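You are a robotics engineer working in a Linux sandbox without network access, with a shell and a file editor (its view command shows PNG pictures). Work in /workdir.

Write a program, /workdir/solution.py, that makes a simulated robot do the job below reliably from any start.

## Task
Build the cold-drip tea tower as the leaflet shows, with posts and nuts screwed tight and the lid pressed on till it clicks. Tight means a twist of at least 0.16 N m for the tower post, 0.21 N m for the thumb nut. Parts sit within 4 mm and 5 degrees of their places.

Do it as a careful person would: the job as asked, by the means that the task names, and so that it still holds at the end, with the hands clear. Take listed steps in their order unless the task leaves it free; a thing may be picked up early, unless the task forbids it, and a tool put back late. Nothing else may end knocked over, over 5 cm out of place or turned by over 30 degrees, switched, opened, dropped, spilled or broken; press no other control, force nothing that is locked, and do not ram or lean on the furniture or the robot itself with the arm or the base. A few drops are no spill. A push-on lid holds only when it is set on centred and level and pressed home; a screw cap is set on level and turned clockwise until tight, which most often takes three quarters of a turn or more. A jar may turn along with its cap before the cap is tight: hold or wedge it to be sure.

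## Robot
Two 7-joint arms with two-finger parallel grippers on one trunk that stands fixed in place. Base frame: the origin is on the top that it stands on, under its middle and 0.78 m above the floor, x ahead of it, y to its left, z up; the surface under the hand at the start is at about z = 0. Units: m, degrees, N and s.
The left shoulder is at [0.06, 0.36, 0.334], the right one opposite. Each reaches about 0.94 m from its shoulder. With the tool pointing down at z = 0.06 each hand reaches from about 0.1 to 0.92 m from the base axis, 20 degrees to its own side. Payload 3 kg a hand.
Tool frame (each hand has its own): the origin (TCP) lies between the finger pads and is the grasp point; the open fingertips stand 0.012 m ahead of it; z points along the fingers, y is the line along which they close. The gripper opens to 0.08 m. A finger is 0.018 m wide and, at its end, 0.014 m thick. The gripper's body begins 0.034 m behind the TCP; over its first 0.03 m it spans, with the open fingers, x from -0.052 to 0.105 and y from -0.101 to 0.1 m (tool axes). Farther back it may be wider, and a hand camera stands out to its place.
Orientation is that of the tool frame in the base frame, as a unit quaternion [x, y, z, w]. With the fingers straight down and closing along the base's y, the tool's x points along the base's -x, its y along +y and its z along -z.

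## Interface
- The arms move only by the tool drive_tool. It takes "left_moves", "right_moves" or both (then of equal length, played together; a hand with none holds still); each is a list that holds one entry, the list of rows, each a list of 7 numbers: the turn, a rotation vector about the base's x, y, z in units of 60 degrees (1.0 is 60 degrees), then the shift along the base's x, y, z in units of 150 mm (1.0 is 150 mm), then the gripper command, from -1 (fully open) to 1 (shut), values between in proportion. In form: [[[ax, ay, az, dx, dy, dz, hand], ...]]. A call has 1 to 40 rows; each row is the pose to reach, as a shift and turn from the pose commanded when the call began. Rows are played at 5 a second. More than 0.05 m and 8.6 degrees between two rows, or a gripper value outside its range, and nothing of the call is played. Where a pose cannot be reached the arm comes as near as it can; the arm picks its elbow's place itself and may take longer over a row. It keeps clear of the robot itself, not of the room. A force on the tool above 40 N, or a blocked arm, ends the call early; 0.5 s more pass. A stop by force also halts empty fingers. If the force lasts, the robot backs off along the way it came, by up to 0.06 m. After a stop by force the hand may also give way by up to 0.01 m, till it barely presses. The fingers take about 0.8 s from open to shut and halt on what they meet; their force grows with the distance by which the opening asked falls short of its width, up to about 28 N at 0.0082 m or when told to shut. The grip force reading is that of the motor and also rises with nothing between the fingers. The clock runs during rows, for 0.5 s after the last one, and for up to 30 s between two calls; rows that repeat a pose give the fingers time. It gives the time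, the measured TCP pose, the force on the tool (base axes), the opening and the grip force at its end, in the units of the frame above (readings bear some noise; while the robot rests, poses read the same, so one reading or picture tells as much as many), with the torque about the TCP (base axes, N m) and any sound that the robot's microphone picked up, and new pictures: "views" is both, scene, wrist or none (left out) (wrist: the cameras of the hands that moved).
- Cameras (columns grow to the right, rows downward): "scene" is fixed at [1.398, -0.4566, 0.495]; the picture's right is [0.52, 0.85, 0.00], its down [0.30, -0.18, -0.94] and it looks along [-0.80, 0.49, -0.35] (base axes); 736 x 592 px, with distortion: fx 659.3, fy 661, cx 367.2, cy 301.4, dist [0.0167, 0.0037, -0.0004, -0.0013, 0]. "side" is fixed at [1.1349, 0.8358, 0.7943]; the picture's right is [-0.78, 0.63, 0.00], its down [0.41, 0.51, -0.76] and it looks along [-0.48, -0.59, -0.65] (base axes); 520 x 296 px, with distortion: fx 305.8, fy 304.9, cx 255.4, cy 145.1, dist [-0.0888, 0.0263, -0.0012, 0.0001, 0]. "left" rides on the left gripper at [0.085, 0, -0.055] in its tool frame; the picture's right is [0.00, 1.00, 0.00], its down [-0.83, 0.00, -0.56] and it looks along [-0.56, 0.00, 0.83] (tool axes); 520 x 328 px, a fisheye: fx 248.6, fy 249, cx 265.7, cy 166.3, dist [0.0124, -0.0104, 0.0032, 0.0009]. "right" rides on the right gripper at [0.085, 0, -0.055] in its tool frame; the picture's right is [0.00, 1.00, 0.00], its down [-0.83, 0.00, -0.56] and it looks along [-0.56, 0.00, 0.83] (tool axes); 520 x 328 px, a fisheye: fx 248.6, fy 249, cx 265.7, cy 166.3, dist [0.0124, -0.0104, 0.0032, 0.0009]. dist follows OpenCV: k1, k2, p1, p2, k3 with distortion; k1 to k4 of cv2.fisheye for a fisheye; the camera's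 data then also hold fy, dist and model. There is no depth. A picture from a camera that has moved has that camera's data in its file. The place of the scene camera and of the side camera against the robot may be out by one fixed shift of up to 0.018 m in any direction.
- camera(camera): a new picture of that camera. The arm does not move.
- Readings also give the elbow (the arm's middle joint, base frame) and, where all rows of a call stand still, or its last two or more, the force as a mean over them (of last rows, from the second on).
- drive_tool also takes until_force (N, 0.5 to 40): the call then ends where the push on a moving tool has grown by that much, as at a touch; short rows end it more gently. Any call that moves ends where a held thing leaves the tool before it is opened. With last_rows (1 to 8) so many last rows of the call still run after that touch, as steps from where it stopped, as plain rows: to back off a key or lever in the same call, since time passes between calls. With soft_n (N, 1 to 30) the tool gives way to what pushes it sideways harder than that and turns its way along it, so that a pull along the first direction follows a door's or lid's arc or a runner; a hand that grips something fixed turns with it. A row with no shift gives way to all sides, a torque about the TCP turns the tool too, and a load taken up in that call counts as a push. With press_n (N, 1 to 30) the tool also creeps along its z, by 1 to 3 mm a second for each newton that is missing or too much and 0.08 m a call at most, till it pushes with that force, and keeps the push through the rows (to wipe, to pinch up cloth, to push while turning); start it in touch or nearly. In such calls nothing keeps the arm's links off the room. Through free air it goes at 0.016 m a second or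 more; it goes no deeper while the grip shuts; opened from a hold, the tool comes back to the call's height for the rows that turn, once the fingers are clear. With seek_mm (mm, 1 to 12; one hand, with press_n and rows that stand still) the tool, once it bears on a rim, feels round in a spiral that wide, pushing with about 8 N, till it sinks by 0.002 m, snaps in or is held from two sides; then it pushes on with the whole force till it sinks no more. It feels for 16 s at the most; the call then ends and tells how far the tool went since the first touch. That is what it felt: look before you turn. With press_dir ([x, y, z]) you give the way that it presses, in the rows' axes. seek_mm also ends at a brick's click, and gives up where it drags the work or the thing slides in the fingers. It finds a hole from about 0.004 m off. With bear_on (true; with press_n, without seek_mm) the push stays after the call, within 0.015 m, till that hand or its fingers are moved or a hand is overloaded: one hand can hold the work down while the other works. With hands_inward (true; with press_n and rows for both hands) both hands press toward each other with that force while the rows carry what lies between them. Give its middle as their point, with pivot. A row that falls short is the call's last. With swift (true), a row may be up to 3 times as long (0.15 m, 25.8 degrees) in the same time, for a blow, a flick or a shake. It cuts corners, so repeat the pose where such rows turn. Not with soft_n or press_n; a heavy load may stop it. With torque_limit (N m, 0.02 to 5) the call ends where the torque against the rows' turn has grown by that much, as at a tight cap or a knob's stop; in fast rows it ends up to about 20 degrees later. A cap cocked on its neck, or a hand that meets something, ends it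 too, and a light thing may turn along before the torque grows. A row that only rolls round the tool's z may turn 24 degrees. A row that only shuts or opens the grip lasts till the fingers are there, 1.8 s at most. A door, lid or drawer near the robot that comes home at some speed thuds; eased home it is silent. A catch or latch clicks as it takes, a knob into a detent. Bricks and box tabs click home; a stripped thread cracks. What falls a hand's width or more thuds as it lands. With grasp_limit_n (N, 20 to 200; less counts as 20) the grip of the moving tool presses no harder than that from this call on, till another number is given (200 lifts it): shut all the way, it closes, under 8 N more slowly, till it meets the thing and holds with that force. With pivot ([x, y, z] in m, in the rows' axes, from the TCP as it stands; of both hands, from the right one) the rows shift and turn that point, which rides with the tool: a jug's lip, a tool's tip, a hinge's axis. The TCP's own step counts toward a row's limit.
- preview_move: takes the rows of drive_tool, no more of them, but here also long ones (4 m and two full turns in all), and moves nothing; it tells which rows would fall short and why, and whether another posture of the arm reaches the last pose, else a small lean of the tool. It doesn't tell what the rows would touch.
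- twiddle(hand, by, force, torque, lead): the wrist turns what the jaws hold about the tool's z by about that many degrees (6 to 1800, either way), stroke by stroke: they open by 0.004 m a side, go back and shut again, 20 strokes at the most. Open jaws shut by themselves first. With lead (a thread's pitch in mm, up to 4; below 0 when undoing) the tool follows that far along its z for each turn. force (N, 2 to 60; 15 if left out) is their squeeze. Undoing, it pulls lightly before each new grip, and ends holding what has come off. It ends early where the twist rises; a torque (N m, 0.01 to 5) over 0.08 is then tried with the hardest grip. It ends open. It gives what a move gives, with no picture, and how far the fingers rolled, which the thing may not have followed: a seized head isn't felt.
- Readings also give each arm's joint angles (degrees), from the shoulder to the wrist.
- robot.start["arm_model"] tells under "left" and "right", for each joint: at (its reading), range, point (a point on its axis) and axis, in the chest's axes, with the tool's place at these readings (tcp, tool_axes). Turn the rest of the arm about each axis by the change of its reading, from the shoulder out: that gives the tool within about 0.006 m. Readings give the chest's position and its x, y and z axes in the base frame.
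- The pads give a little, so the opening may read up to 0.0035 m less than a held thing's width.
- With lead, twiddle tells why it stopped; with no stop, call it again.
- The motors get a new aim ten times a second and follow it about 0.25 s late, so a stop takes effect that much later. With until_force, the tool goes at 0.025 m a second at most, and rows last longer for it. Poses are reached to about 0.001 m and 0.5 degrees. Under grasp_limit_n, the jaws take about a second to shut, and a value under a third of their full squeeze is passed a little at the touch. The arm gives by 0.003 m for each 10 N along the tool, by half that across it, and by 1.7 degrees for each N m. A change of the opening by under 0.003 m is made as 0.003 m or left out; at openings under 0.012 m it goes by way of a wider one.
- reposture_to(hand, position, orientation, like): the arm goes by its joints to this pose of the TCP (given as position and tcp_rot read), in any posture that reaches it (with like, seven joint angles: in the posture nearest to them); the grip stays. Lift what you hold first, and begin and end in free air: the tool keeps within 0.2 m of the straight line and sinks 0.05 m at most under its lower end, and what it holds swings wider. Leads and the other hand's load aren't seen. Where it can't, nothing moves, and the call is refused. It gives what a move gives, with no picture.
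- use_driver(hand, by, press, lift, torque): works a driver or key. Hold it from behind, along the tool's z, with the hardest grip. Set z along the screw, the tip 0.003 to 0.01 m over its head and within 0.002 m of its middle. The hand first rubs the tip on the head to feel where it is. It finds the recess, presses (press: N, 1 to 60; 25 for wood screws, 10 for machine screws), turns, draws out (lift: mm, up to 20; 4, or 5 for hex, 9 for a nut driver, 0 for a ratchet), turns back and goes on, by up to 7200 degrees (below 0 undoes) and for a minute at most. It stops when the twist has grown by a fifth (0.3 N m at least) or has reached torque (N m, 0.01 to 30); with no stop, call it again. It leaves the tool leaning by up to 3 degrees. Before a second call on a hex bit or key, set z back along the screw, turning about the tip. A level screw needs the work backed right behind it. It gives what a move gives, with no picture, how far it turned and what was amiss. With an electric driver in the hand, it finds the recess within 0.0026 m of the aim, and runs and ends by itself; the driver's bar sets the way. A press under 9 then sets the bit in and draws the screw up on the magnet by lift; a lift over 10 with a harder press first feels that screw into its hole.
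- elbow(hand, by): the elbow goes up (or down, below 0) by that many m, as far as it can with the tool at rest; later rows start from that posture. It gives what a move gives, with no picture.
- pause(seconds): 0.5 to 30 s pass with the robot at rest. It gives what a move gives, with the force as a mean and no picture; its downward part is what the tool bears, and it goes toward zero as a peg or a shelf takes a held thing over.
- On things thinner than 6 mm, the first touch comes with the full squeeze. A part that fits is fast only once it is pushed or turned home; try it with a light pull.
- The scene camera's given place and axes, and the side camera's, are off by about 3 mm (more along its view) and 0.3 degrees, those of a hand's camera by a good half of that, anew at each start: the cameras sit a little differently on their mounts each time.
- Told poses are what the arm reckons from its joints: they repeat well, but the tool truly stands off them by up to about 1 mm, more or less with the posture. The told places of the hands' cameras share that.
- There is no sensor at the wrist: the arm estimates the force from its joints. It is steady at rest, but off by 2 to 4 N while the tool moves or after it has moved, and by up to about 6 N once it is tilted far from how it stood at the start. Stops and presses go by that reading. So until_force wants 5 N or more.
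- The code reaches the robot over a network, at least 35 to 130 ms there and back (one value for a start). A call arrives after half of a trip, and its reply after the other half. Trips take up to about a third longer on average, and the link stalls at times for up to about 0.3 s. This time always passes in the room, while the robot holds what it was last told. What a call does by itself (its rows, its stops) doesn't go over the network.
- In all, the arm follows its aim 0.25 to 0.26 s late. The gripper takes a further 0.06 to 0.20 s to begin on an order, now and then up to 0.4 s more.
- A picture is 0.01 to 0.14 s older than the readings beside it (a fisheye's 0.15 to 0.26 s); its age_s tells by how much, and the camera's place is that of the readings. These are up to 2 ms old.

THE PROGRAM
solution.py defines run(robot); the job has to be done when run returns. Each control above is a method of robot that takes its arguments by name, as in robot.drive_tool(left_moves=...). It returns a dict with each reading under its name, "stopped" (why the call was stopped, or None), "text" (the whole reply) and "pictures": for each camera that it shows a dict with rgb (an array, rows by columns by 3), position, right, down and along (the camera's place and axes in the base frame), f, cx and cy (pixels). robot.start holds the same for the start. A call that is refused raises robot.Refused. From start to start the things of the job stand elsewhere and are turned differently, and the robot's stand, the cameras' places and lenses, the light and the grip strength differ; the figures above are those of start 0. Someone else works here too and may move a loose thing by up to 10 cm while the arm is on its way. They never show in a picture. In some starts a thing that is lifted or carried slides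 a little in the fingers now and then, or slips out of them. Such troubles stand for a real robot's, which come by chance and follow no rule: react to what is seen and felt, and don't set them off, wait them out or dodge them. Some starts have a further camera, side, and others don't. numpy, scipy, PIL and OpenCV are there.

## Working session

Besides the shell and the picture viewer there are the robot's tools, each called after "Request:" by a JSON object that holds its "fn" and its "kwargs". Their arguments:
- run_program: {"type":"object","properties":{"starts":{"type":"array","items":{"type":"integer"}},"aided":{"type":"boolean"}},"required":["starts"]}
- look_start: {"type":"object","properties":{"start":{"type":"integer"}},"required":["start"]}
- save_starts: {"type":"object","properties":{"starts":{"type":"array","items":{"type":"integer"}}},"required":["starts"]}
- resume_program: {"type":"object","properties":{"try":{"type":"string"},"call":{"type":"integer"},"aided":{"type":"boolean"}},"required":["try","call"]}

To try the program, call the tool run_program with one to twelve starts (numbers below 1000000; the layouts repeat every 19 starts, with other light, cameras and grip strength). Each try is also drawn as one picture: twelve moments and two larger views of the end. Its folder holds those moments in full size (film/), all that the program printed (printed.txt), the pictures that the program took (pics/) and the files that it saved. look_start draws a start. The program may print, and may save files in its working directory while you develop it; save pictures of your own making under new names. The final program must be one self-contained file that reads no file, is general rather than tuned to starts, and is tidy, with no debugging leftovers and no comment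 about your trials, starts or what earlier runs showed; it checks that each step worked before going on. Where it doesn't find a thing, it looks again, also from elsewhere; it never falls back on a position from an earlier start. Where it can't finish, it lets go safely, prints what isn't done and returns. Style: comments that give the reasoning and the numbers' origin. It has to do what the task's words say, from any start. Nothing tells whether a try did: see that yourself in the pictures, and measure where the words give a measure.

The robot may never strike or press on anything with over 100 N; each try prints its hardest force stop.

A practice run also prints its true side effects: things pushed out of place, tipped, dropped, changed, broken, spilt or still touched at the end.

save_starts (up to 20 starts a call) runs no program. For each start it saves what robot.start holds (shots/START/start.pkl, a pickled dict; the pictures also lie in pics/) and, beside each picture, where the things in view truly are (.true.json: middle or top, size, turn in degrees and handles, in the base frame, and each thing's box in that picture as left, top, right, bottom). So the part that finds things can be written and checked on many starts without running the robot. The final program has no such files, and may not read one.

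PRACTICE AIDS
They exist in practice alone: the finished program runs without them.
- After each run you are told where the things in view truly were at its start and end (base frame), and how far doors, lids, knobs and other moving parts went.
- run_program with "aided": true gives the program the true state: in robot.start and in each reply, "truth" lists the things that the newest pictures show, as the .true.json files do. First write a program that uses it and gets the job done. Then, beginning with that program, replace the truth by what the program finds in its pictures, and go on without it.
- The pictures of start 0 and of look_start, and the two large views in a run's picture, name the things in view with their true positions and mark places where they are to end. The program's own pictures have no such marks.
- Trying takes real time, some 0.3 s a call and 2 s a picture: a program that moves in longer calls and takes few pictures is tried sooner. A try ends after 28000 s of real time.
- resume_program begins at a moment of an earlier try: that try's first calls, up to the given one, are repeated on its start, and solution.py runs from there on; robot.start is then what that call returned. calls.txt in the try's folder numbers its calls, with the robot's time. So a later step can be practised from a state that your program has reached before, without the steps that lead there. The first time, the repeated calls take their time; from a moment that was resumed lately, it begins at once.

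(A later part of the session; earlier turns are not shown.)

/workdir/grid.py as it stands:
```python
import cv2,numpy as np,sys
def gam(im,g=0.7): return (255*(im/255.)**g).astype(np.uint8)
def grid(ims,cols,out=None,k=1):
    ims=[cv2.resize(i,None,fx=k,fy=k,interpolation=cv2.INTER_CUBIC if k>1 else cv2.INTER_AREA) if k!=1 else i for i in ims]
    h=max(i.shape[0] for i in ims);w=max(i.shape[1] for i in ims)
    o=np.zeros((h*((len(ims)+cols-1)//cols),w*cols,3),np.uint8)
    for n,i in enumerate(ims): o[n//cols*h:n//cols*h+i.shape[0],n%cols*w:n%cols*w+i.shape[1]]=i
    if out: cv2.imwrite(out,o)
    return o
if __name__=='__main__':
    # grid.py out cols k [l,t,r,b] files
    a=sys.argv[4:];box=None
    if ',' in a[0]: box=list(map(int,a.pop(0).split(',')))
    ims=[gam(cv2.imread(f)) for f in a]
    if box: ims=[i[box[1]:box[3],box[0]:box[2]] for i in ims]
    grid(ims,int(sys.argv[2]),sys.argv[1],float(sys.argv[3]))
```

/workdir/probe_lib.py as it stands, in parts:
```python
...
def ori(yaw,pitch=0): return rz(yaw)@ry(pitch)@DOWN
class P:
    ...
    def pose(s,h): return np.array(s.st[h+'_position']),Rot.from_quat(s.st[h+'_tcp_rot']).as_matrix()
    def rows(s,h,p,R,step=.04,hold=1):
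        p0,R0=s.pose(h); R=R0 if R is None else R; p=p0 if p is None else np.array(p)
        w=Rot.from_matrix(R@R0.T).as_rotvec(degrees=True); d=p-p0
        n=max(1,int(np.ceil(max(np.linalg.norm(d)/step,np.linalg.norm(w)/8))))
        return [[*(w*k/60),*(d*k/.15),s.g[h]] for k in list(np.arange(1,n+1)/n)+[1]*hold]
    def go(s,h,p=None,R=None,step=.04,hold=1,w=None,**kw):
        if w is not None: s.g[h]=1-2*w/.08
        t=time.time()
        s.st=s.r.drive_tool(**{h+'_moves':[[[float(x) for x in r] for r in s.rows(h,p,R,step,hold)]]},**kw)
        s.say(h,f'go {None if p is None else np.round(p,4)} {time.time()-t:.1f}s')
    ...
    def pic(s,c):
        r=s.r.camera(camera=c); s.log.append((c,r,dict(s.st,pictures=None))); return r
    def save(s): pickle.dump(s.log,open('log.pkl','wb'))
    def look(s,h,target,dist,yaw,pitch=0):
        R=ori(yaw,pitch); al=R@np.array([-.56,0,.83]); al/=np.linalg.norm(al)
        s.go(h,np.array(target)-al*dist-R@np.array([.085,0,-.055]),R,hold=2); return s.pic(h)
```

View /workdir/v/a.png

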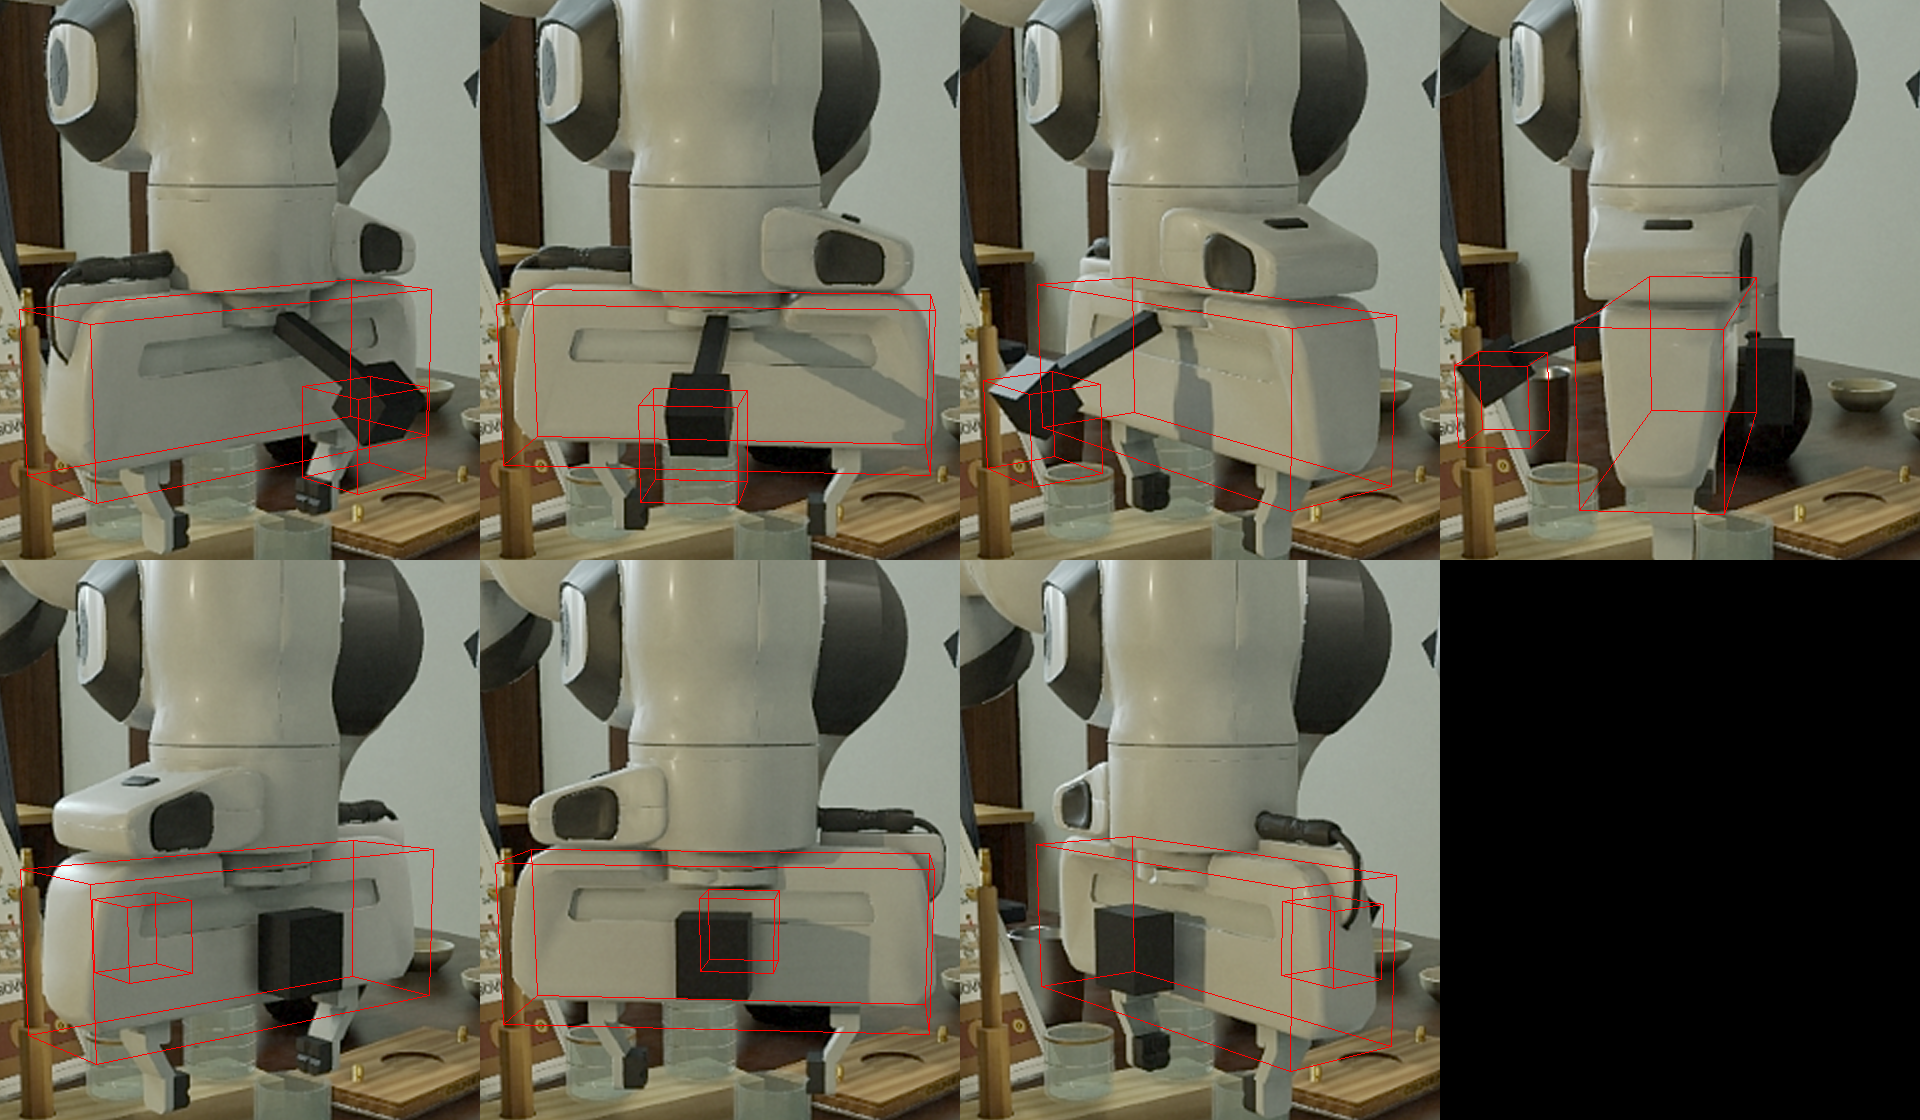

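```bash
cd /workdir
cat > vis0.py <<'E'
import numpy as np,cv2,pickle,json,glob
from grid import *
def proj(c,P):
    Q=(np.asarray(P)-c['position'])@np.array([c['right'],c['down'],c['along']]).T
    r=np.hypot(Q[...,0],Q[...,1])+1e-12;k=c['dist']
    if c['model']=='fisheye':
        t=np.arctan2(r,Q[...,2]);s=t*(1+k[0]*t**2+k[1]*t**4+k[2]*t**6+k[3]*t**8)/r;x,y=Q[...,0]*s,Q[...,1]*s
    else:
        a,b=Q[...,0]/Q[...,2],Q[...,1]/Q[...,2];r2=a*a+b*b;s=1+k[0]*r2+k[1]*r2**2
        x=a*s+2*k[2]*a*b+k[3]*(r2+2*a*a);y=b*s+k[2]*(r2+2*b*b)+2*k[3]*a*b
    return np.stack([x*c['f']+c['cx'],y*c['fy']+c['cy']],-1)
def plane(c,o,u,v,ur,vr,res=.00025,tick=.01):
    a,b=np.meshgrid(np.arange(*ur,res),np.arange(*vr,res)[::-1]);P=np.array(o)+a[...,None]*np.array(u)+b[...,None]*np.array(v)
    m=proj(c,P).astype(np.float32);im=cv2.remap(gam(c['rgb'])[...,::-1],m[...,0],m[...,1],cv2.INTER_CUBIC)
    for x in np.arange(np.ceil(ur[0]/tick),ur[1]/tick):
        for y in np.arange(np.ceil(vr[0]/tick),vr[1]/tick):
            cv2.circle(im,(int(round((x*tick-ur[0])/res)),im.shape[0]-1-int(round((y*tick-vr[0])/res))),1,(0,0,255) if x==0 or y==0 else (255,255,0) if x%5 and y%5 else (0,255,0),-1)
    return im
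def truth(s):
    T={}
    for f in glob.glob(f'shots/{s}/pics/*.true.json'):
        for t in json.load(open(f))['things']: T[(t['name'],tuple(t.get('centre',t.get('top'))))]=t
    return list(T.values())
def shot(s): return pickle.load(open(f'shots/{s}/start.pkl','rb'))
E
cat > t.py <<'E'
from vis0 import *
ims=[]
for s,n,z in [(0,'tower base',.022),(6,'tower base',.022),(12,'pale shelf',.024),(12,'dark shelf',.024)]:
    t=[t for t in truth(s) if t['name']==n][0];a=np.radians(t['yaw']);c=shot(s)['pictures']['left']
    ims.append(plane(c,[*t['centre'][:2],z],[np.cos(a),np.sin(a),0],[-np.sin(a),np.cos(a),0],(-.115,.115),(-.07,.07)))
grid(ims,2,'v/a.png')
for s in range(19):
    st=shot(s);c=st['pictures']
    print(s,st['left_position'],st['right_position'],np.round(st['left_tcp_rot'],2),c['left']['f'],c['left']['rgb'].shape[:2],c['scene']['position'].round(2),c['scene']['f'],'side' in c)
print({t['name']:t['size'] for s in range(19) for t in truth(s) if 'size' in t})
E
python3 t.py
```

```text
0 [0.5292, 0.3189, 0.2562] [0.4884, -0.2108, 0.2591] [0. 1. 0. 0.] 248.6 (328, 520) [ 1.4  -0.46  0.5 ] 659.3 True
1 [0.5859, 0.0887, 0.2794] [0.6944, -0.3605, 0.2791] [0. 1. 0. 0.] 248.6 (328, 520) [ 1.39 -0.53  0.43] 676.4 True
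2 [0.5271, 0.3207, 0.2452] [0.5633, -0.2076, 0.2611] [-0.  1.  0.  0.] 248.6 (328, 520) [1.48 0.69 0.53] 606.3 True
3 [0.6293, 0.2552, 0.2599] [0.5146, -0.829, 0.2431] [0. 1. 0. 0.] 248.6 (328, 520) [1.16 0.94 0.52] 680.5 True
4 [0.5575, 0.2013, 0.3037] [0.5686, -0.1688, 0.2764] [0. 1. 0. 0.] 248.6 (328, 520) [1.25 0.87 0.51] 695.4 True
5 [0.5237, 0.2114, 0.2506] [0.4934, -0.2497, 0.3103] [0. 1. 0. 0.] 248.6 (328, 520) [ 0.93 -0.84  0.56] 700.1 True
6 [0.4853, 0.2671, 0.2834] [0.5509, -0.1786, 0.2717] [0. 1. 0. 0.] 248.6 (328, 520) [1.17 0.94 0.33] 692.4 True
7 [0.6122, 0.215, 0.3479] [0.5713, -0.2357, 0.2769] [0. 1. 0. 0.] 248.6 (328, 520) [ 1.43 -0.96  0.46] 794.6 True
8 [0.4998, 0.2282, 0.2645] [0.6945, -0.3606, 0.2642] [0. 1. 0. 0.] 248.6 (328, 520) [ 1.1  -0.77  0.54] 616.2 True
9 [0.589, 0.2409, 0.277] [0.6946, -0.3598, 0.2761] [0. 1. 0. 0.] 248.6 (328, 520) [ 0.94 -0.88  0.5 ] 724.7 True
10 [0.6754, 0.1206, 0.3177] [0.4902, -0.238, 0.3432] [0. 1. 0. 0.] 248.6 (328, 520) [ 0.87 -0.91  0.45] 654.3 True
11 [0.6222, 0.2057, 0.2648] [0.6945, -0.3598, 0.2651] [0. 1. 0. 0.] 248.6 (328, 520) [ 0.73 -0.94  0.41] 654.9 True
12 [0.5586, 0.2132, 0.3102] [0.5869, -0.2435, 0.3025] [0. 1. 0. 0.] 248.6 (328, 520) [1.33 0.96 0.71] 794.6 True
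13 [0.5851, 0.2758, 0.315] [0.6196, -0.1613, 0.3299] [ 0.  1.  0. -0.] 248.6 (328, 520) [1.66 1.16 0.48] 794.6 True
14 [0.5929, 0.2628, 0.2646] [0.573, -0.2391, 0.2734] [0. 1. 0. 0.] 248.6 (328, 520) [ 1.3  -0.59  0.55] 626.4 True
15 [0.6599, 0.1352, 0.3033] [0.5141, -0.2455, 0.3188] [0. 1. 0. 0.] 248.6 (328, 520) [ 1.27 -0.66  0.33] 622.6 True
16 [0.6304, 0.1133, 0.3341] [0.4543, -0.3173, 0.301] [0. 1. 0. 0.] 248.6 (328, 520) [ 1.08 -0.88  0.42] 714.8 True
17 [0.5914, 0.3557, 0.2791] [0.5945, -0.2318, 0.2699] [-0.  1.  0.  0.] 248.6 (328, 520) [ 1.11 -0.88  0.49] 614.1 True
18 [0.6494, 0.1675, 0.2782] [0.454, -0.2652, 0.3133] [-0.  1.  0.  0.] 248.6 (328, 520) [ 1.2  -1.54  0.86] 794.6 True
{'tower base': [0.21, 0.12, 0.034], 'pale shelf': [0.2, 0.058, 0.012], 'dark shelf': [0.2, 0.058, 0.012], 'tea carafe': [0.056, 0.056, 0.062], 'steel funnel': [0.058, 0.058, 0.027], 'leaf chamber': [0.053, 0.053, 0.072], 'filter stone': [0.042, 0.042, 0.038], 'drip spreader': [0.054, 0.054, 0.018], 'water tank': [0.059, 0.059, 0.104], 'tower post': [0.024, 0.024, 0.221], 'thumb nut': [0.028, 0.028, 0.015], 'tank lid': [0.058, 0.058, 0.032], 'leaflet': [0.42, 0.193, 0.265], 'teapot lid': [0.077, 0.077, 0.036], 'parts block': [0.28, 0.08, 0.034], 'shelf rest': [0.13, 0.16, 0.012], 'dark teapot': [0.227, 0.126, 0.107]}
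```

View /workdir/v/a.png

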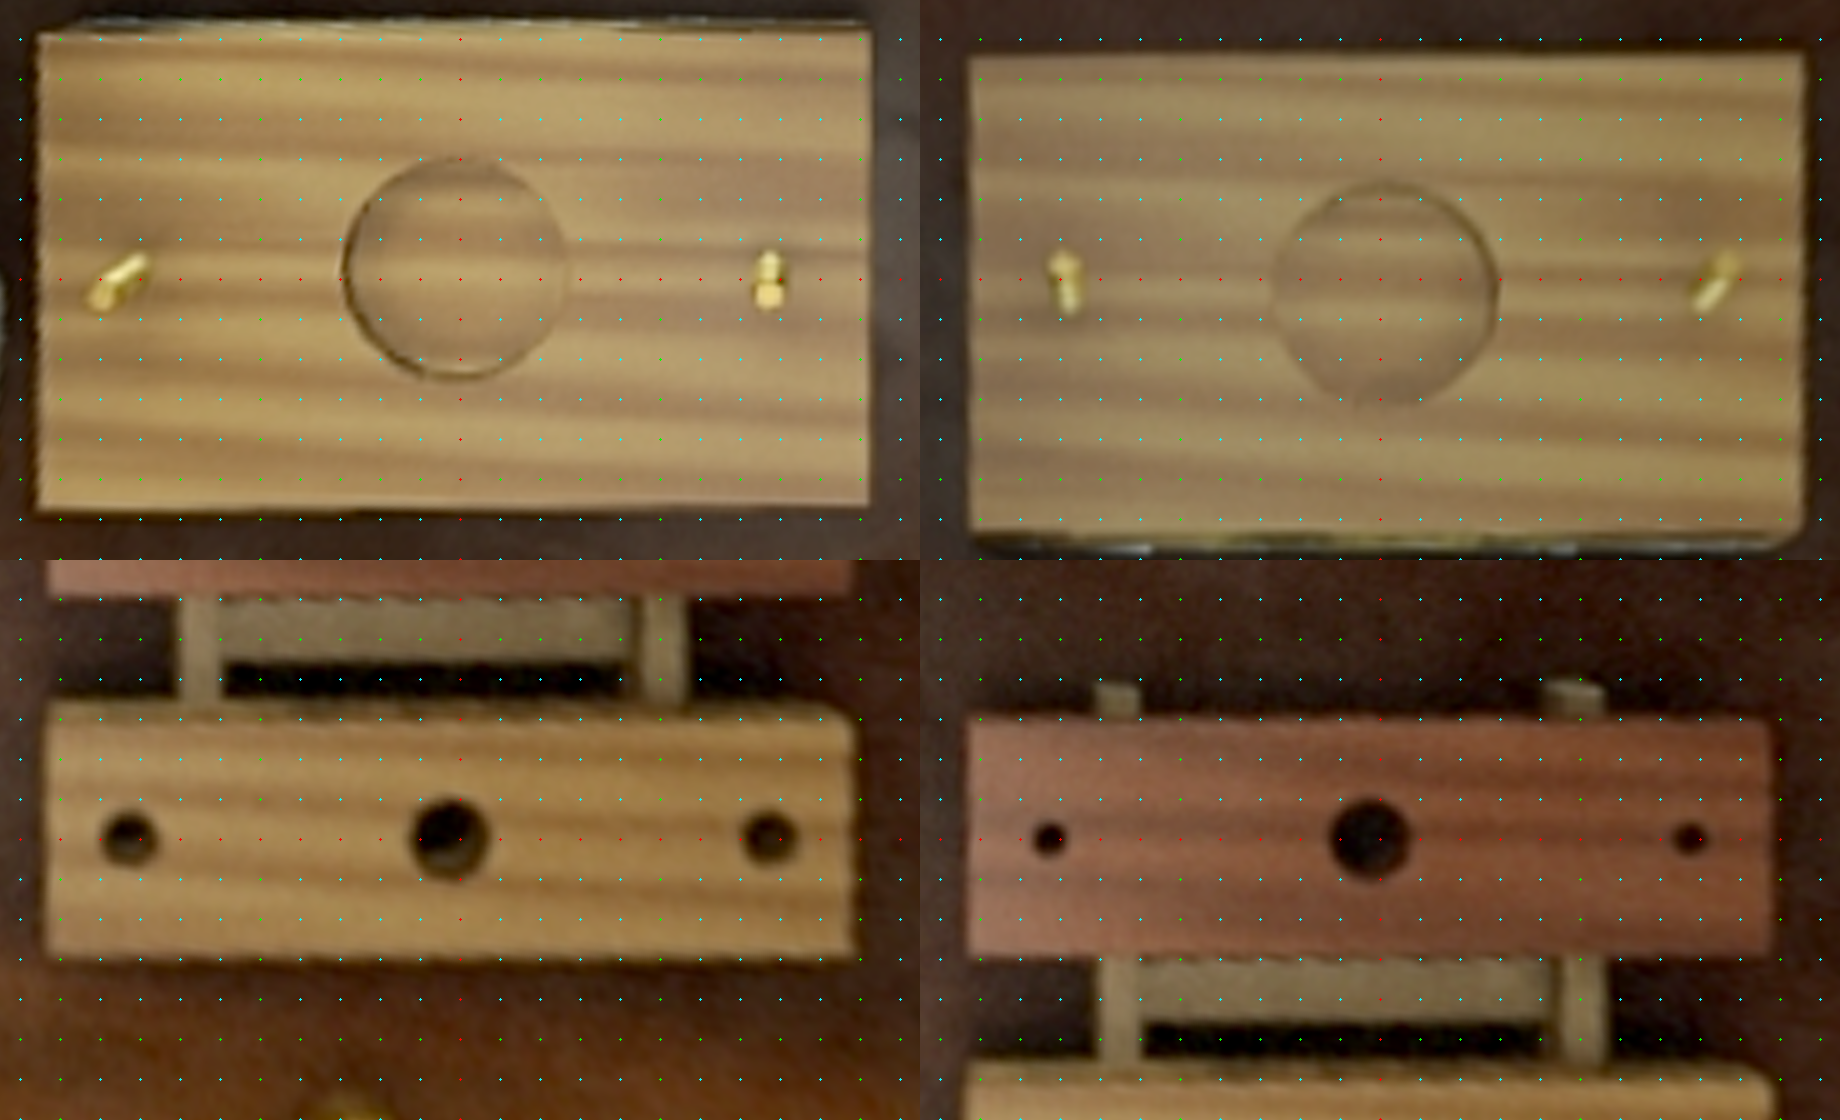

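```bash
cd /workdir
cat probe_lib.py > solution.py; cat >> solution.py <<'E'
def run(robot):
    b=P(robot); out=[robot.start]
    def both(c,pitch,yaw=0):
        m={}
        for h,p in zip(('right','left'),c):
            R=ori(yaw,pitch); m[h+'_moves']=b.rows(h,np.array(p)-R@[.085,0,-.055],R,step=.048,hold=2)
        n=max(map(len,m.values()))
        b.st=robot.drive_tool(views='wrist',**{k:[[[float(x) for x in r] for r in v+[v[-1]]*(n-len(v))]] for k,v in m.items()})
        if b.st['stopped']: print(b.st['stopped'])
        out.append(b.st)
    up={h+'_moves':[[[0,0,0,0,0,(.35-b.pose(h)[0][2])/.15*k/3,-1] for k in (1,2,3)]] for h in ('left','right')}
    b.st=robot.drive_tool(**up)
    for x,y,pitch in [(.66,-.36,15),(.66,-.08,15),(.50,-.10,10),(.36,-.08,25),(.36,-.38,25),(.50,-.40,10)]:
        both([(x,y,.39),(x,y+.56,.39)],pitch)
    pickle.dump(out,open('survey.pkl','wb'))
E
```

```text
(no output)
```

Request:
{"fn": "run_program", "kwargs": {"starts": [19,20,23,27,31,32], "aided": true}}

```text
start 19: the program ran to its end; ended at 14 s after 7 calls; force stops 0; side effects: none; picture: runs/003_start19/film.png
truly, at the start (base frame, m): tower base middle [0.569, 0.23, 0.017], turned 91.0 degrees; pale shelf middle [0.666, 0.594, 0.014], turned -83.0 degrees; dark shelf middle [0.545, 0.492, 0.018], turned 102.0 degrees; tea carafe middle [0.692, 0.027, 0.031], turned -177.0 degrees; steel funnel middle [0.667, -0.208, 0.014], turned -31.0 degrees; leaf chamber middle [0.588, 0.089, 0.027], turned -62.0 degrees; filter stone middle [0.513, -0.256, 0.019], turned -36.0 degrees; drip spreader middle [0.729, 0.145, 0.009], turned -107.0 degrees; water tank middle [0.43, 0.118, 0.052], turned 12.0 degrees; tower post middle [0.52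, -0.16, 0.115], turned 90.0 degrees; thumb nut middle [0.714, 0.356, 0.008], turned 61.0 degrees; tower post middle [0.52, -0.105, 0.115], turned 90.0 degrees; thumb nut middle [0.683, 0.232, 0.008], turned -174.0 degrees; tank lid middle [0.713, -0.1, 0.016], turned 147.0 degrees; shelf rest middle [0.589, 0.502, 0.006], turned 102.0 degrees; teapot lid middle [0.297, 0.331, 0.116], turned 150.0 degrees
truly, at the end (base frame, m): tower base middle [0.569, 0.23, 0.017], turned 91.0 degrees; pale shelf middle [0.666, 0.594, 0.014], turned -83.0 degrees; dark shelf middle [0.545, 0.492, 0.018], turned 102.0 degrees; tea carafe middle [0.692, 0.027, 0.031], turned -177.0 degrees; steel funnel middle [0.667, -0.208, 0.014], turned -31.0 degrees; leaf chamber middle [0.588, 0.089, 0.027], turned -62.0 degrees; filter stone middle [0.513, -0.256, 0.019], turned -36.0 degrees; drip spreader middle [0.729, 0.145, 0.009], turned -107.0 degrees; water tank middle [0.43, 0.118, 0.052], turned 12.0 degrees; tower post middle [0.52, -0.16, 0.115], turned 90.0 degrees; thumb nut middle [0.714, 0.356, 0.008], turned 61.0 degrees; tower post middle [0.52, -0.105, 0.115], turned 90.0 degrees; thumb nut middle [0.683, 0.232, 0.008], turned -174.0 degrees; tank lid middle [0.713, -0.1, 0.016], turned 147.0 degrees; linen napkin middle [0.644, -0.402, 0.016], its own corners [[0.629, -0.423, 0.001], [0.657, -0.332, 0.001], [0.603, -0.309, 0.024], [0.595, -0.532, 0.002]], 30% lying open; parts block middle [0.52, -0.05, 0.017], turned 90.0 degrees

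start 20: the program ran to its end; ended at 13 s after 7 calls; force stops 0; side effects: none; picture: runs/003_start20/film.png
truly, at the start (base frame, m): tower base middle [0.507, 0.082, 0.017], turned 91.0 degrees; pale shelf middle [0.625, 0.354, 0.018], turned -91.0 degrees; dark shelf middle [0.473, 0.312, 0.014], turned 60.0 degrees; tea carafe middle [0.654, -0.069, 0.031], turned -161.0 degrees; steel funnel middle [0.565, -0.21, 0.014], turned 129.0 degrees; leaf chamber middle [0.47, -0.185, 0.048], turned 90.0 degrees; filter stone middle [0.606, -0.368, 0.019], turned -63.0 degrees; drip spreader middle [0.481, -0.445, 0.009], turned -84.0 degrees; water tank middle [0.574, -0.073, 0.029], turned 95.0 degrees; tower post middle [0.47, -0.31, 0.115], turned 90.0 degrees; thumb nut middle [0.625, 0.036, 0.008], turned 25.0 degrees; tower post middle [0.47, -0.255, 0.115], turned 90.0 degrees; thumb nut middle [0.711, -0.005, 0.008], turned -70.0 degrees; tank lid middle [0.68, -0.189, 0.016], turned 46.0 degrees; linen napkin middle [0.594, -0.552, 0.016], its own corners [[0.579, -0.573, 0.001], [0.607, -0.482, 0.001], [0.553, -0.459, 0.024], [0.545, -0.682, 0.002]], 30% lying open; parts block middle [0.47, -0.2, 0.017], turned 90.0 degrees
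truly, at the end (base frame, m): tower base middle [0.507, 0.082, 0.017], turned 91.0 degrees; pale shelf middle [0.625, 0.354, 0.018], turned -91.0 degrees; dark shelf middle [0.473, 0.312, 0.014], turned 60.0 degrees; tea carafe middle [0.654, -0.069, 0.031], turned -161.0 degrees; steel funnel middle [0.565, -0.21, 0.014], turned 129.0 degrees; leaf chamber middle [0.47, -0.185, 0.048], turned 90.0 degrees; filter stone middle [0.606, -0.368, 0.019], turned -63.0 degrees; drip spreader middle [0.481, -0.445, 0.009], turned -84.0 degrees; water tank middle [0.574, -0.073, 0.029], turned 95.0 degrees; tower post middle [0.47, -0.31, 0.115], turned 90.0 degrees; thumb nut middle [0.625, 0.036, 0.008], turned 25.0 degrees; tower post middle [0.47, -0.255, 0.115], turned 90.0 degrees; thumb nut middle [0.711, -0.005, 0.008], turned -70.0 degrees; tank lid middle [0.68, -0.189, 0.016], turned 46.0 degrees; linen napkin middle [0.594, -0.552, 0.016], its own corners [[0.579, -0.573, 0.001], [0.607, -0.482, 0.001], [0.553, -0.459, 0.024], [0.545, -0.682, 0.002]], 30% lying open; shelf rest middle [0.55, 0.37, 0.006], turned 90.0 degrees

start 23: the program ran to its end; ended at 13 s after 7 calls; force stops 0; side effects: none; picture: runs/003_start23/film.png
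truly, at the start (base frame, m): tower base middle [0.672, 0.114, 0.017], turned 93.0 degrees; pale shelf middle [0.686, 0.283, 0.012], turned -175.0 degrees; dark shelf middle [0.623, 0.441, 0.017], turned -70.0 degrees; tea carafe middle [0.559, 0.016, 0.031], turned -84.0 degrees; steel funnel middle [0.795, -0.374, 0.014], turned 140.0 degrees; leaf chamber middle [0.708, -0.184, 0.027], turned -43.0 degrees; filter stone middle [0.782, 0.02, 0.019], turned 1.0 degrees; drip spreader middle [0.768, -0.082, 0.009], turned 147.0 degrees; water tank middle [0.518, -0.137, 0.036], turned 90.0 degrees; tower post middle [0.62, -0.31, 0.115], turned 90.0 degrees; thumb nut middle [0.849, -0.113, 0.008], turned -166.0 degrees; tower post middle [0.62, -0.255, 0.115], turned 90.0 degrees; thumb nut middle [0.806, 0.144, 0.008], turned -87.0 degrees; tank lid middle [0.78, -0.236, 0.016], turned -139.0 degrees; parts block middle [0.62, -0.2, 0.017], turned 90.0 degrees; leaflet middle [0.374, -0.311, 0.133], turned 90.0 degrees
truly, at the end (base frame, m): tower base middle [0.672, 0.114, 0.017], turned 93.0 degrees; pale shelf middle [0.686, 0.283, 0.012], turned -175.0 degrees; dark shelf middle [0.623, 0.441, 0.017], turned -70.0 degrees; tea carafe middle [0.559, 0.016, 0.031], turned -84.0 degrees; steel funnel middle [0.795, -0.374, 0.014], turned 140.0 degrees; leaf chamber middle [0.708, -0.184, 0.027], turned -43.0 degrees; filter stone middle [0.782, 0.02, 0.019], turned 1.0 degrees; drip spreader middle [0.768, -0.082, 0.009], turned 147.0 degrees; water tank middle [0.518, -0.137, 0.036], turned 90.0 degrees; tower post middle [0.62, -0.31, 0.115], turned 90.0 degrees; thumb nut middle [0.849, -0.113, 0.008], turned -166.0 degrees; tower post middle [0.62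, -0.255, 0.115], turned 90.0 degrees; thumb nut middle [0.806, 0.144, 0.008], turned -87.0 degrees; tank lid middle [0.78, -0.236, 0.016], turned -139.0 degrees; teapot lid middle [0.397, 0.182, 0.116], turned 150.0 degrees; leaflet middle [0.374, -0.311, 0.133], turned 90.0 degrees

start 27: the program ran to its end; ended at 14 s after 7 calls; force stops 0; side effects: none; picture: runs/003_start27/film.png
truly, at the start (base frame, m): tower base middle [0.495, 0.066, 0.017], turned -100.0 degrees; pale shelf middle [0.556, 0.396, 0.018], turned 99.0 degrees; dark shelf middle [0.441, 0.415, 0.018], turned -98.0 degrees; tea carafe middle [0.635, 0.081, 0.031], turned -154.0 degrees; steel funnel middle [0.581, -0.147, 0.014], turned 88.0 degrees; leaf chamber middle [0.563, -0.354, 0.036], turned 29.0 degrees; filter stone middle [0.613, -0.246, 0.019], turned 91.0 degrees; drip spreader middle [0.688, -0.063, 0.009], turned -59.0 degrees; water tank middle [0.361, -0.115, 0.03], turned 90.0 degrees; tower post middle [0.47, -0.31, 0.115], turned 90.0 degrees; thumb nut middle [0.663, 0.216, 0.008], turned -173.0 degrees; tower post middle [0.47, -0.255, 0.115], turned 90.0 degrees; thumb nut middle [0.436, 0.223, 0.008], turned 23.0 degrees; tank lid middle [0.668, -0.343, 0.016], turned 167.0 degrees; shelf rest middle [0.511, 0.389, 0.006], turned 99.0 degrees; linen napkin middle [0.594, -0.552, 0.016], its own corners [[0.579, -0.573, 0.001], [0.607, -0.482, 0.001], [0.553, -0.459, 0.024], [0.545, -0.682, 0.002]], 30% lying open
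truly, at the end (base frame, m): tower base middle [0.495, 0.066, 0.017], turned -100.0 degrees; pale shelf middle [0.556, 0.396, 0.018], turned 99.0 degrees; dark shelf middle [0.441, 0.415, 0.018], turned -98.0 degrees; tea carafe middle [0.635, 0.081, 0.031], turned -154.0 degrees; steel funnel middle [0.581, -0.147, 0.014], turned 88.0 degrees; leaf chamber middle [0.563, -0.354, 0.036], turned 29.0 degrees; filter stone middle [0.613, -0.246, 0.019], turned 91.0 degrees; drip spreader middle [0.688, -0.063, 0.009], turned -59.0 degrees; water tank middle [0.361, -0.115, 0.03], turned 90.0 degrees; tower post middle [0.47, -0.31, 0.115], turned 90.0 degrees; thumb nut middle [0.663, 0.216, 0.008], turned -173.0 degrees; tower post middle [0.47, -0.255, 0.115], turned 90.0 degrees; thumb nut middle [0.436, 0.223, 0.008], turned 23.0 degrees; tank lid middle [0.668, -0.343, 0.016], turned 167.0 degrees; linen napkin middle [0.594, -0.552, 0.016], its own corners [[0.579, -0.573, 0.001], [0.607, -0.482, 0.001], [0.553, -0.459, 0.024], [0.545, -0.682, 0.002]], 30% lying open; parts block middle [0.47, -0.2, 0.017], turned 90.0 degrees

start 31: the program ran to its end; ended at 14 s after 7 calls; force stops 0; side effects: none; picture: runs/003_start31/film.png
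truly, at the start (base frame, m): tower base middle [0.605, 0.115, 0.017], turned 92.0 degrees; pale shelf middle [0.638, 0.372, 0.018], turned 99.0 degrees; dark shelf middle [0.549, 0.358, 0.018], turned 99.0 degrees; tea carafe middle [0.378, -0.017, 0.031], turned 58.0 degrees; steel funnel middle [0.676, -0.318, 0.014], turned 124.0 degrees; leaf chamber middle [0.611, -0.35, 0.027], turned 64.0 degrees; filter stone middle [0.453, -0.432, 0.019], turned 87.0 degrees; drip spreader middle [0.706, -0.198, 0.009], turned -111.0 degrees; water tank middle [0.638, -0.108, 0.033], turned 133.0 degrees; tower post middle [0.498, -0.311, 0.115], turned 83.0 degrees; thumb nut middle [0.736, -0.022, 0.008], turned 33.0 degrees; tower post middle [0.504, -0.256, 0.115], turned 83.0 degrees; thumb nut middle [0.732, 0.368, 0.008], turned 48.0 degrees; tank lid middle [0.711, -0.101, 0.016], turned 174.0 degrees; parts block middle [0.51, -0.202, 0.017], turned 83.0 degrees; shelf rest middle [0.594, 0.365, 0.006], turned 99.0 degrees
truly, at the end (base frame, m): tower base middle [0.605, 0.115, 0.017], turned 92.0 degrees; pale shelf middle [0.638, 0.372, 0.018], turned 99.0 degrees; dark shelf middle [0.549, 0.358, 0.018], turned 99.0 degrees; tea carafe middle [0.378, -0.017, 0.031], turned 58.0 degrees; steel funnel middle [0.676, -0.318, 0.014], turned 124.0 degrees; leaf chamber middle [0.611, -0.35, 0.027], turned 64.0 degrees; filter stone middle [0.453, -0.432, 0.019], turned 87.0 degrees; drip spreader middle [0.706, -0.198, 0.009], turned -111.0 degrees; water tank middle [0.638, -0.108, 0.033], turned 133.0 degrees; tower post middle [0.498, -0.311, 0.115], turned 83.0 degrees; thumb nut middle [0.736, -0.022, 0.008], turned 33.0 degrees; tower post middle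 [0.504, -0.256, 0.115], turned 83.0 degrees; thumb nut middle [0.732, 0.368, 0.008], turned 48.0 degrees; tank lid middle [0.711, -0.101, 0.016], turned 174.0 degrees; linen napkin middle [0.644, -0.552, 0.016], its own corners [[0.629, -0.573, 0.001], [0.657, -0.482, 0.001], [0.603, -0.459, 0.024], [0.595, -0.682, 0.002]], 30% lying open; teapot lid middle [0.297, 0.181, 0.116], turned 150.0 degrees

start 32: the program ran to its end; ended at 14 s after 7 calls; force stops 0; side effects: none; picture: runs/003_start32/film.png
truly, at the start (base frame, m): tower base middle [0.662, 0.253, 0.017], turned -101.0 degrees; pale shelf middle [0.701, 0.563, 0.018], turned -77.0 degrees; dark shelf middle [0.587, 0.511, 0.016], turned -93.0 degrees; tea carafe middle [0.788, 0.02, 0.031], turned 125.0 degrees; steel funnel middle [0.761, -0.09, 0.014], turned 125.0 degrees; leaf chamber middle [0.608, -0.294, 0.036], turned -81.0 degrees; filter stone middle [0.732, -0.212, 0.019], turned 48.0 degrees; drip spreader middle [0.521, 0.11, 0.009], turned 32.0 degrees; water tank middle [0.641, 0.023, 0.06], turned 90.0 degrees; tower post middle [0.64, -0.192, 0.115], turned 90.0 degrees; thumb nut middle [0.636, 0.104, 0.008], turned 169.0 degrees; tower post middle [0.64, -0.137, 0.115], turned 90.0 degrees; thumb nut middle [0.777, 0.134, 0.008], turned -149.0 degrees; tank lid middle [0.81, -0.207, 0.016], turned 173.0 degrees; teapot lid middle [0.397, 0.281, 0.116], turned 150.0 degrees; leaflet middle [0.378, -0.209, 0.133], turned 87.0 degrees
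truly, at the end (base frame, m): tower base middle [0.662, 0.253, 0.017], turned -101.0 degrees; pale shelf middle [0.701, 0.563, 0.018], turned -77.0 degrees; dark shelf middle [0.587, 0.511, 0.016], turned -93.0 degrees; tea carafe middle [0.788, 0.02, 0.031], turned 125.0 degrees; steel funnel middle [0.761, -0.09, 0.014], turned 125.0 degrees; leaf chamber middle [0.608, -0.294, 0.036], turned -81.0 degrees; filter stone middle [0.732, -0.212, 0.019], turned 48.0 degrees; drip spreader middle [0.521, 0.11, 0.009], turned 32.0 degrees; water tank middle [0.641, 0.023, 0.06], turned 90.0 degrees; tower post middle [0.64, -0.192, 0.115], turned 90.0 degrees; thumb nut middle [0.636, 0.104, 0.008], turned 169.0 degrees; tower post middle [0.64, -0.137, 0.115], turned 90.0 degrees; thumb nut middle [0.777, 0.134, 0.008], turned -149.0 degrees; tank lid middle [0.81, -0.207, 0.016], turned 173.0 degrees; teapot lid middle [0.397, 0.281, 0.116], turned 150.0 degrees; dark teapot middle [0.4, 0.28, 0.053], turned 150.0 degrees
```

```bash
cd /workdir; ls -la --time-style=full-iso runs/*/survey.pkl runs/*/solution.py | cut -c30-
```

```text
708 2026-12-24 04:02:49.823026144 +0000 runs/002_start15/solution.py
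620 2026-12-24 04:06:16.320705036 +0000 runs/003_start19/solution.py
727 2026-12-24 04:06:33.209367811 +0000 runs/003_start19/survey.pkl
620 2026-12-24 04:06:18.747245561 +0000 runs/003_start20/solution.py
901 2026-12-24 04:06:36.045367915 +0000 runs/003_start20/survey.pkl
620 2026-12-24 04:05:45.640644175 +0000 runs/003_start23/solution.py
419 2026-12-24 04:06:07.453366870 +0000 runs/003_start23/survey.pkl
620 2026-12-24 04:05:48.056240611 +0000 runs/003_start27/solution.py
842 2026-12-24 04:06:11.801367029 +0000 runs/003_start27/survey.pkl
620 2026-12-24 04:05:48.675881274 +0000 runs/003_start31/solution.py
671 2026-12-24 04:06:12.161367042 +0000 runs/003_start31/survey.pkl
620 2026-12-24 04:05:48.411362839 +0000 runs/003_start32/solution.py
681 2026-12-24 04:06:12.601367058 +0000 runs/003_start32/survey.pkl
```

```bash
cd /workdir
python3 grid.py v/a.png 4 .9 $(ls runs/003_start23/pics/0*[tt].png | tail -12)
```

```text
(no output)
```

View /workdir/v/a.png

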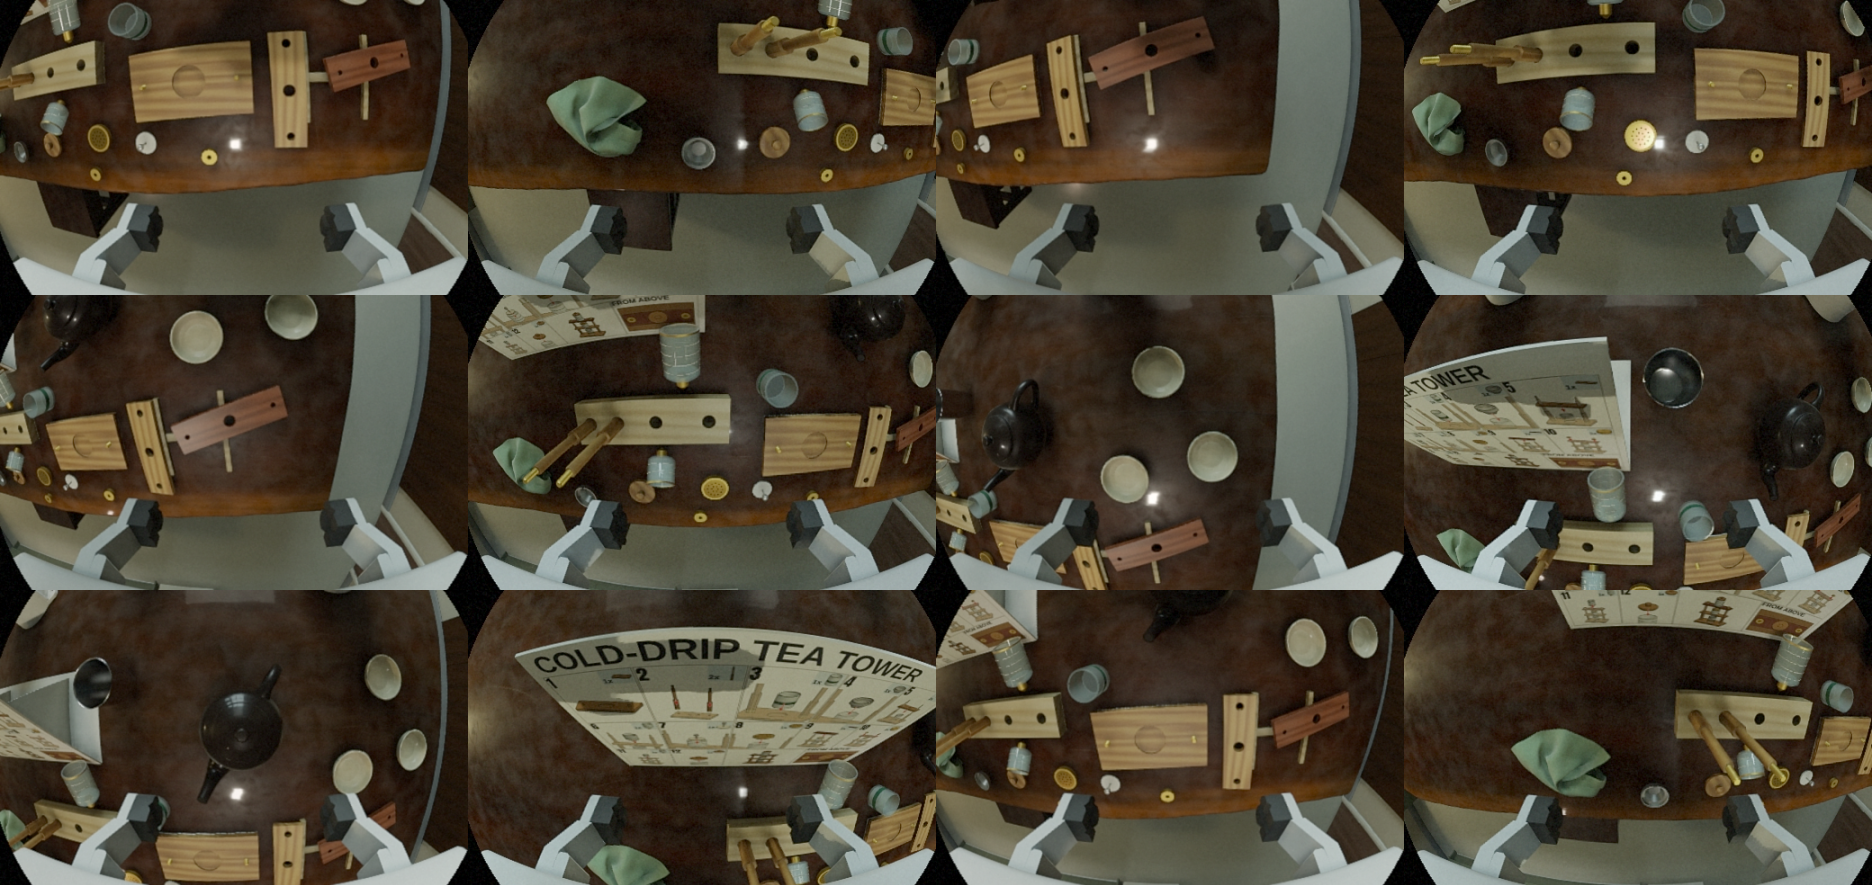

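```bash
cd /workdir; cat probe_lib.py > solution.py; cat >> solution.py <<'E'
def run(robot):
    import sys; sys.stdout=open('log.txt','w',buffering=1)
    b=P(robot); T={}
    for t in robot.start['truth']: T.setdefault(t['name'],[]).append(t)
    h='right'
    def turn(p,y0,y1):
        n=int(abs(y1-y0)//120)+1; p0=b.pose(h)[0]
        for k in range(1,n+1): b.go(h,p0+(np.array(p)-p0)*k/n,ori(y0+(y1-y0)*k/n))
    p=b.pose(h)[0]; b.go(h,[p[0],p[1],.36])
    b.go('left',[.5,.5,.36])
    if robot.start['pictures']['scene']['position'][0]<.8:
        c=robot.start['pictures']['scene']; a=c['along']*[1,1,0]; show=c['position']+a/np.linalg.norm(a)*.22
        y=0
        for n,yaw,z,dz in [('drip spreader',0,.014,0),('filter stone',0,.036,.02),('steel funnel',195,.024,.01),('tea carafe',0,.054,0),('leaf chamber',-90,.072,.02),('water tank',-90,.09,.03),('tank lid',40,.030,.02),('tower post',0,.197,-.01)]:
            p=T[n][0]['centre']; print(n,p)
            turn([p[0],p[1],.36],y,yaw); b.go(h,[p[0],p[1],z+.06],ori(yaw),hold=2); b.pic(h)
            b.go(h,[p[0],p[1],z],ori(yaw),step=.015,hold=2,until_force=10); b.pic(h); b.go(h,w=0,hold=2); top=.36 if z<.15 else .45
            b.go(h,[p[0],p[1],top]); b.pic(h)
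            turn([.6,-.5,top],yaw,15); b.go(h,show+[0,0,dz],hold=2); b.pic('scene')
            if z>.15: b.go(h,show+[0,0,.12],hold=2); b.pic('scene'); b.go(h,show+[0,.15,.07],Rot.from_euler('x',-55,degrees=True).as_matrix()@ori(15),hold=2); b.pic('scene')
            b.go(h,[.6,-.5,top],ori(15)); turn([p[0],p[1],top],15,yaw); b.go(h,[p[0],p[1],z+.04],hold=2); b.go(h,[p[0],p[1],z],step=.01,until_force=8); b.go(h,w=.08,hold=2); b.go(h,[p[0],p[1],.36]); y=yaw
    else:
        p=max((t['centre'] for t in T['tower post']),key=lambda p:p[1]); B=T['tower base'][0]; a=np.radians(B['yaw'])
        s=np.array(B['centre'])+.08*np.array([np.cos(a),np.sin(a),0])
        b.go(h,[p[0],p[1],.26],ori(60),hold=2); b.pic(h); b.go(h,[p[0],p[1],.197],step=.015,hold=2); b.pic(h); b.go(h,w=0,hold=2); b.pic(h)
        b.go(h,[p[0],p[1],.34],hold=2); b.pic(h); b.go(h,[s[0],s[1],.34],ori(60)); b.go(h,[s[0],s[1],.25],hold=2); b.pic(h); b.go(h,[s[0],s[1],.231],hold=2); b.pic(h)
        b.look('left',[s[0],s[1],.03],.2,-90,-15)
        def show(r): b.st=r; print({k:v for k,v in r.items() if k not in('text','truth','pictures') and not k.startswith(('left','chest'))})
        show(robot.drive_tool(right_moves=[[[0,0,0,0,0,0,1]]*5],press_n=8,seek_mm=4)); b.pic('left')
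        show(robot.twiddle(hand=h,by=360,force=30,torque=.2,lead=2)); b.pic('left')
        show(robot.twiddle(hand=h,by=720,force=30,torque=.2,lead=2)); b.pic('left')
        b.go(h,b.pose(h)[0]+[0,0,.08],w=.04)
    b.save()
E
```

```text
(no output)
```

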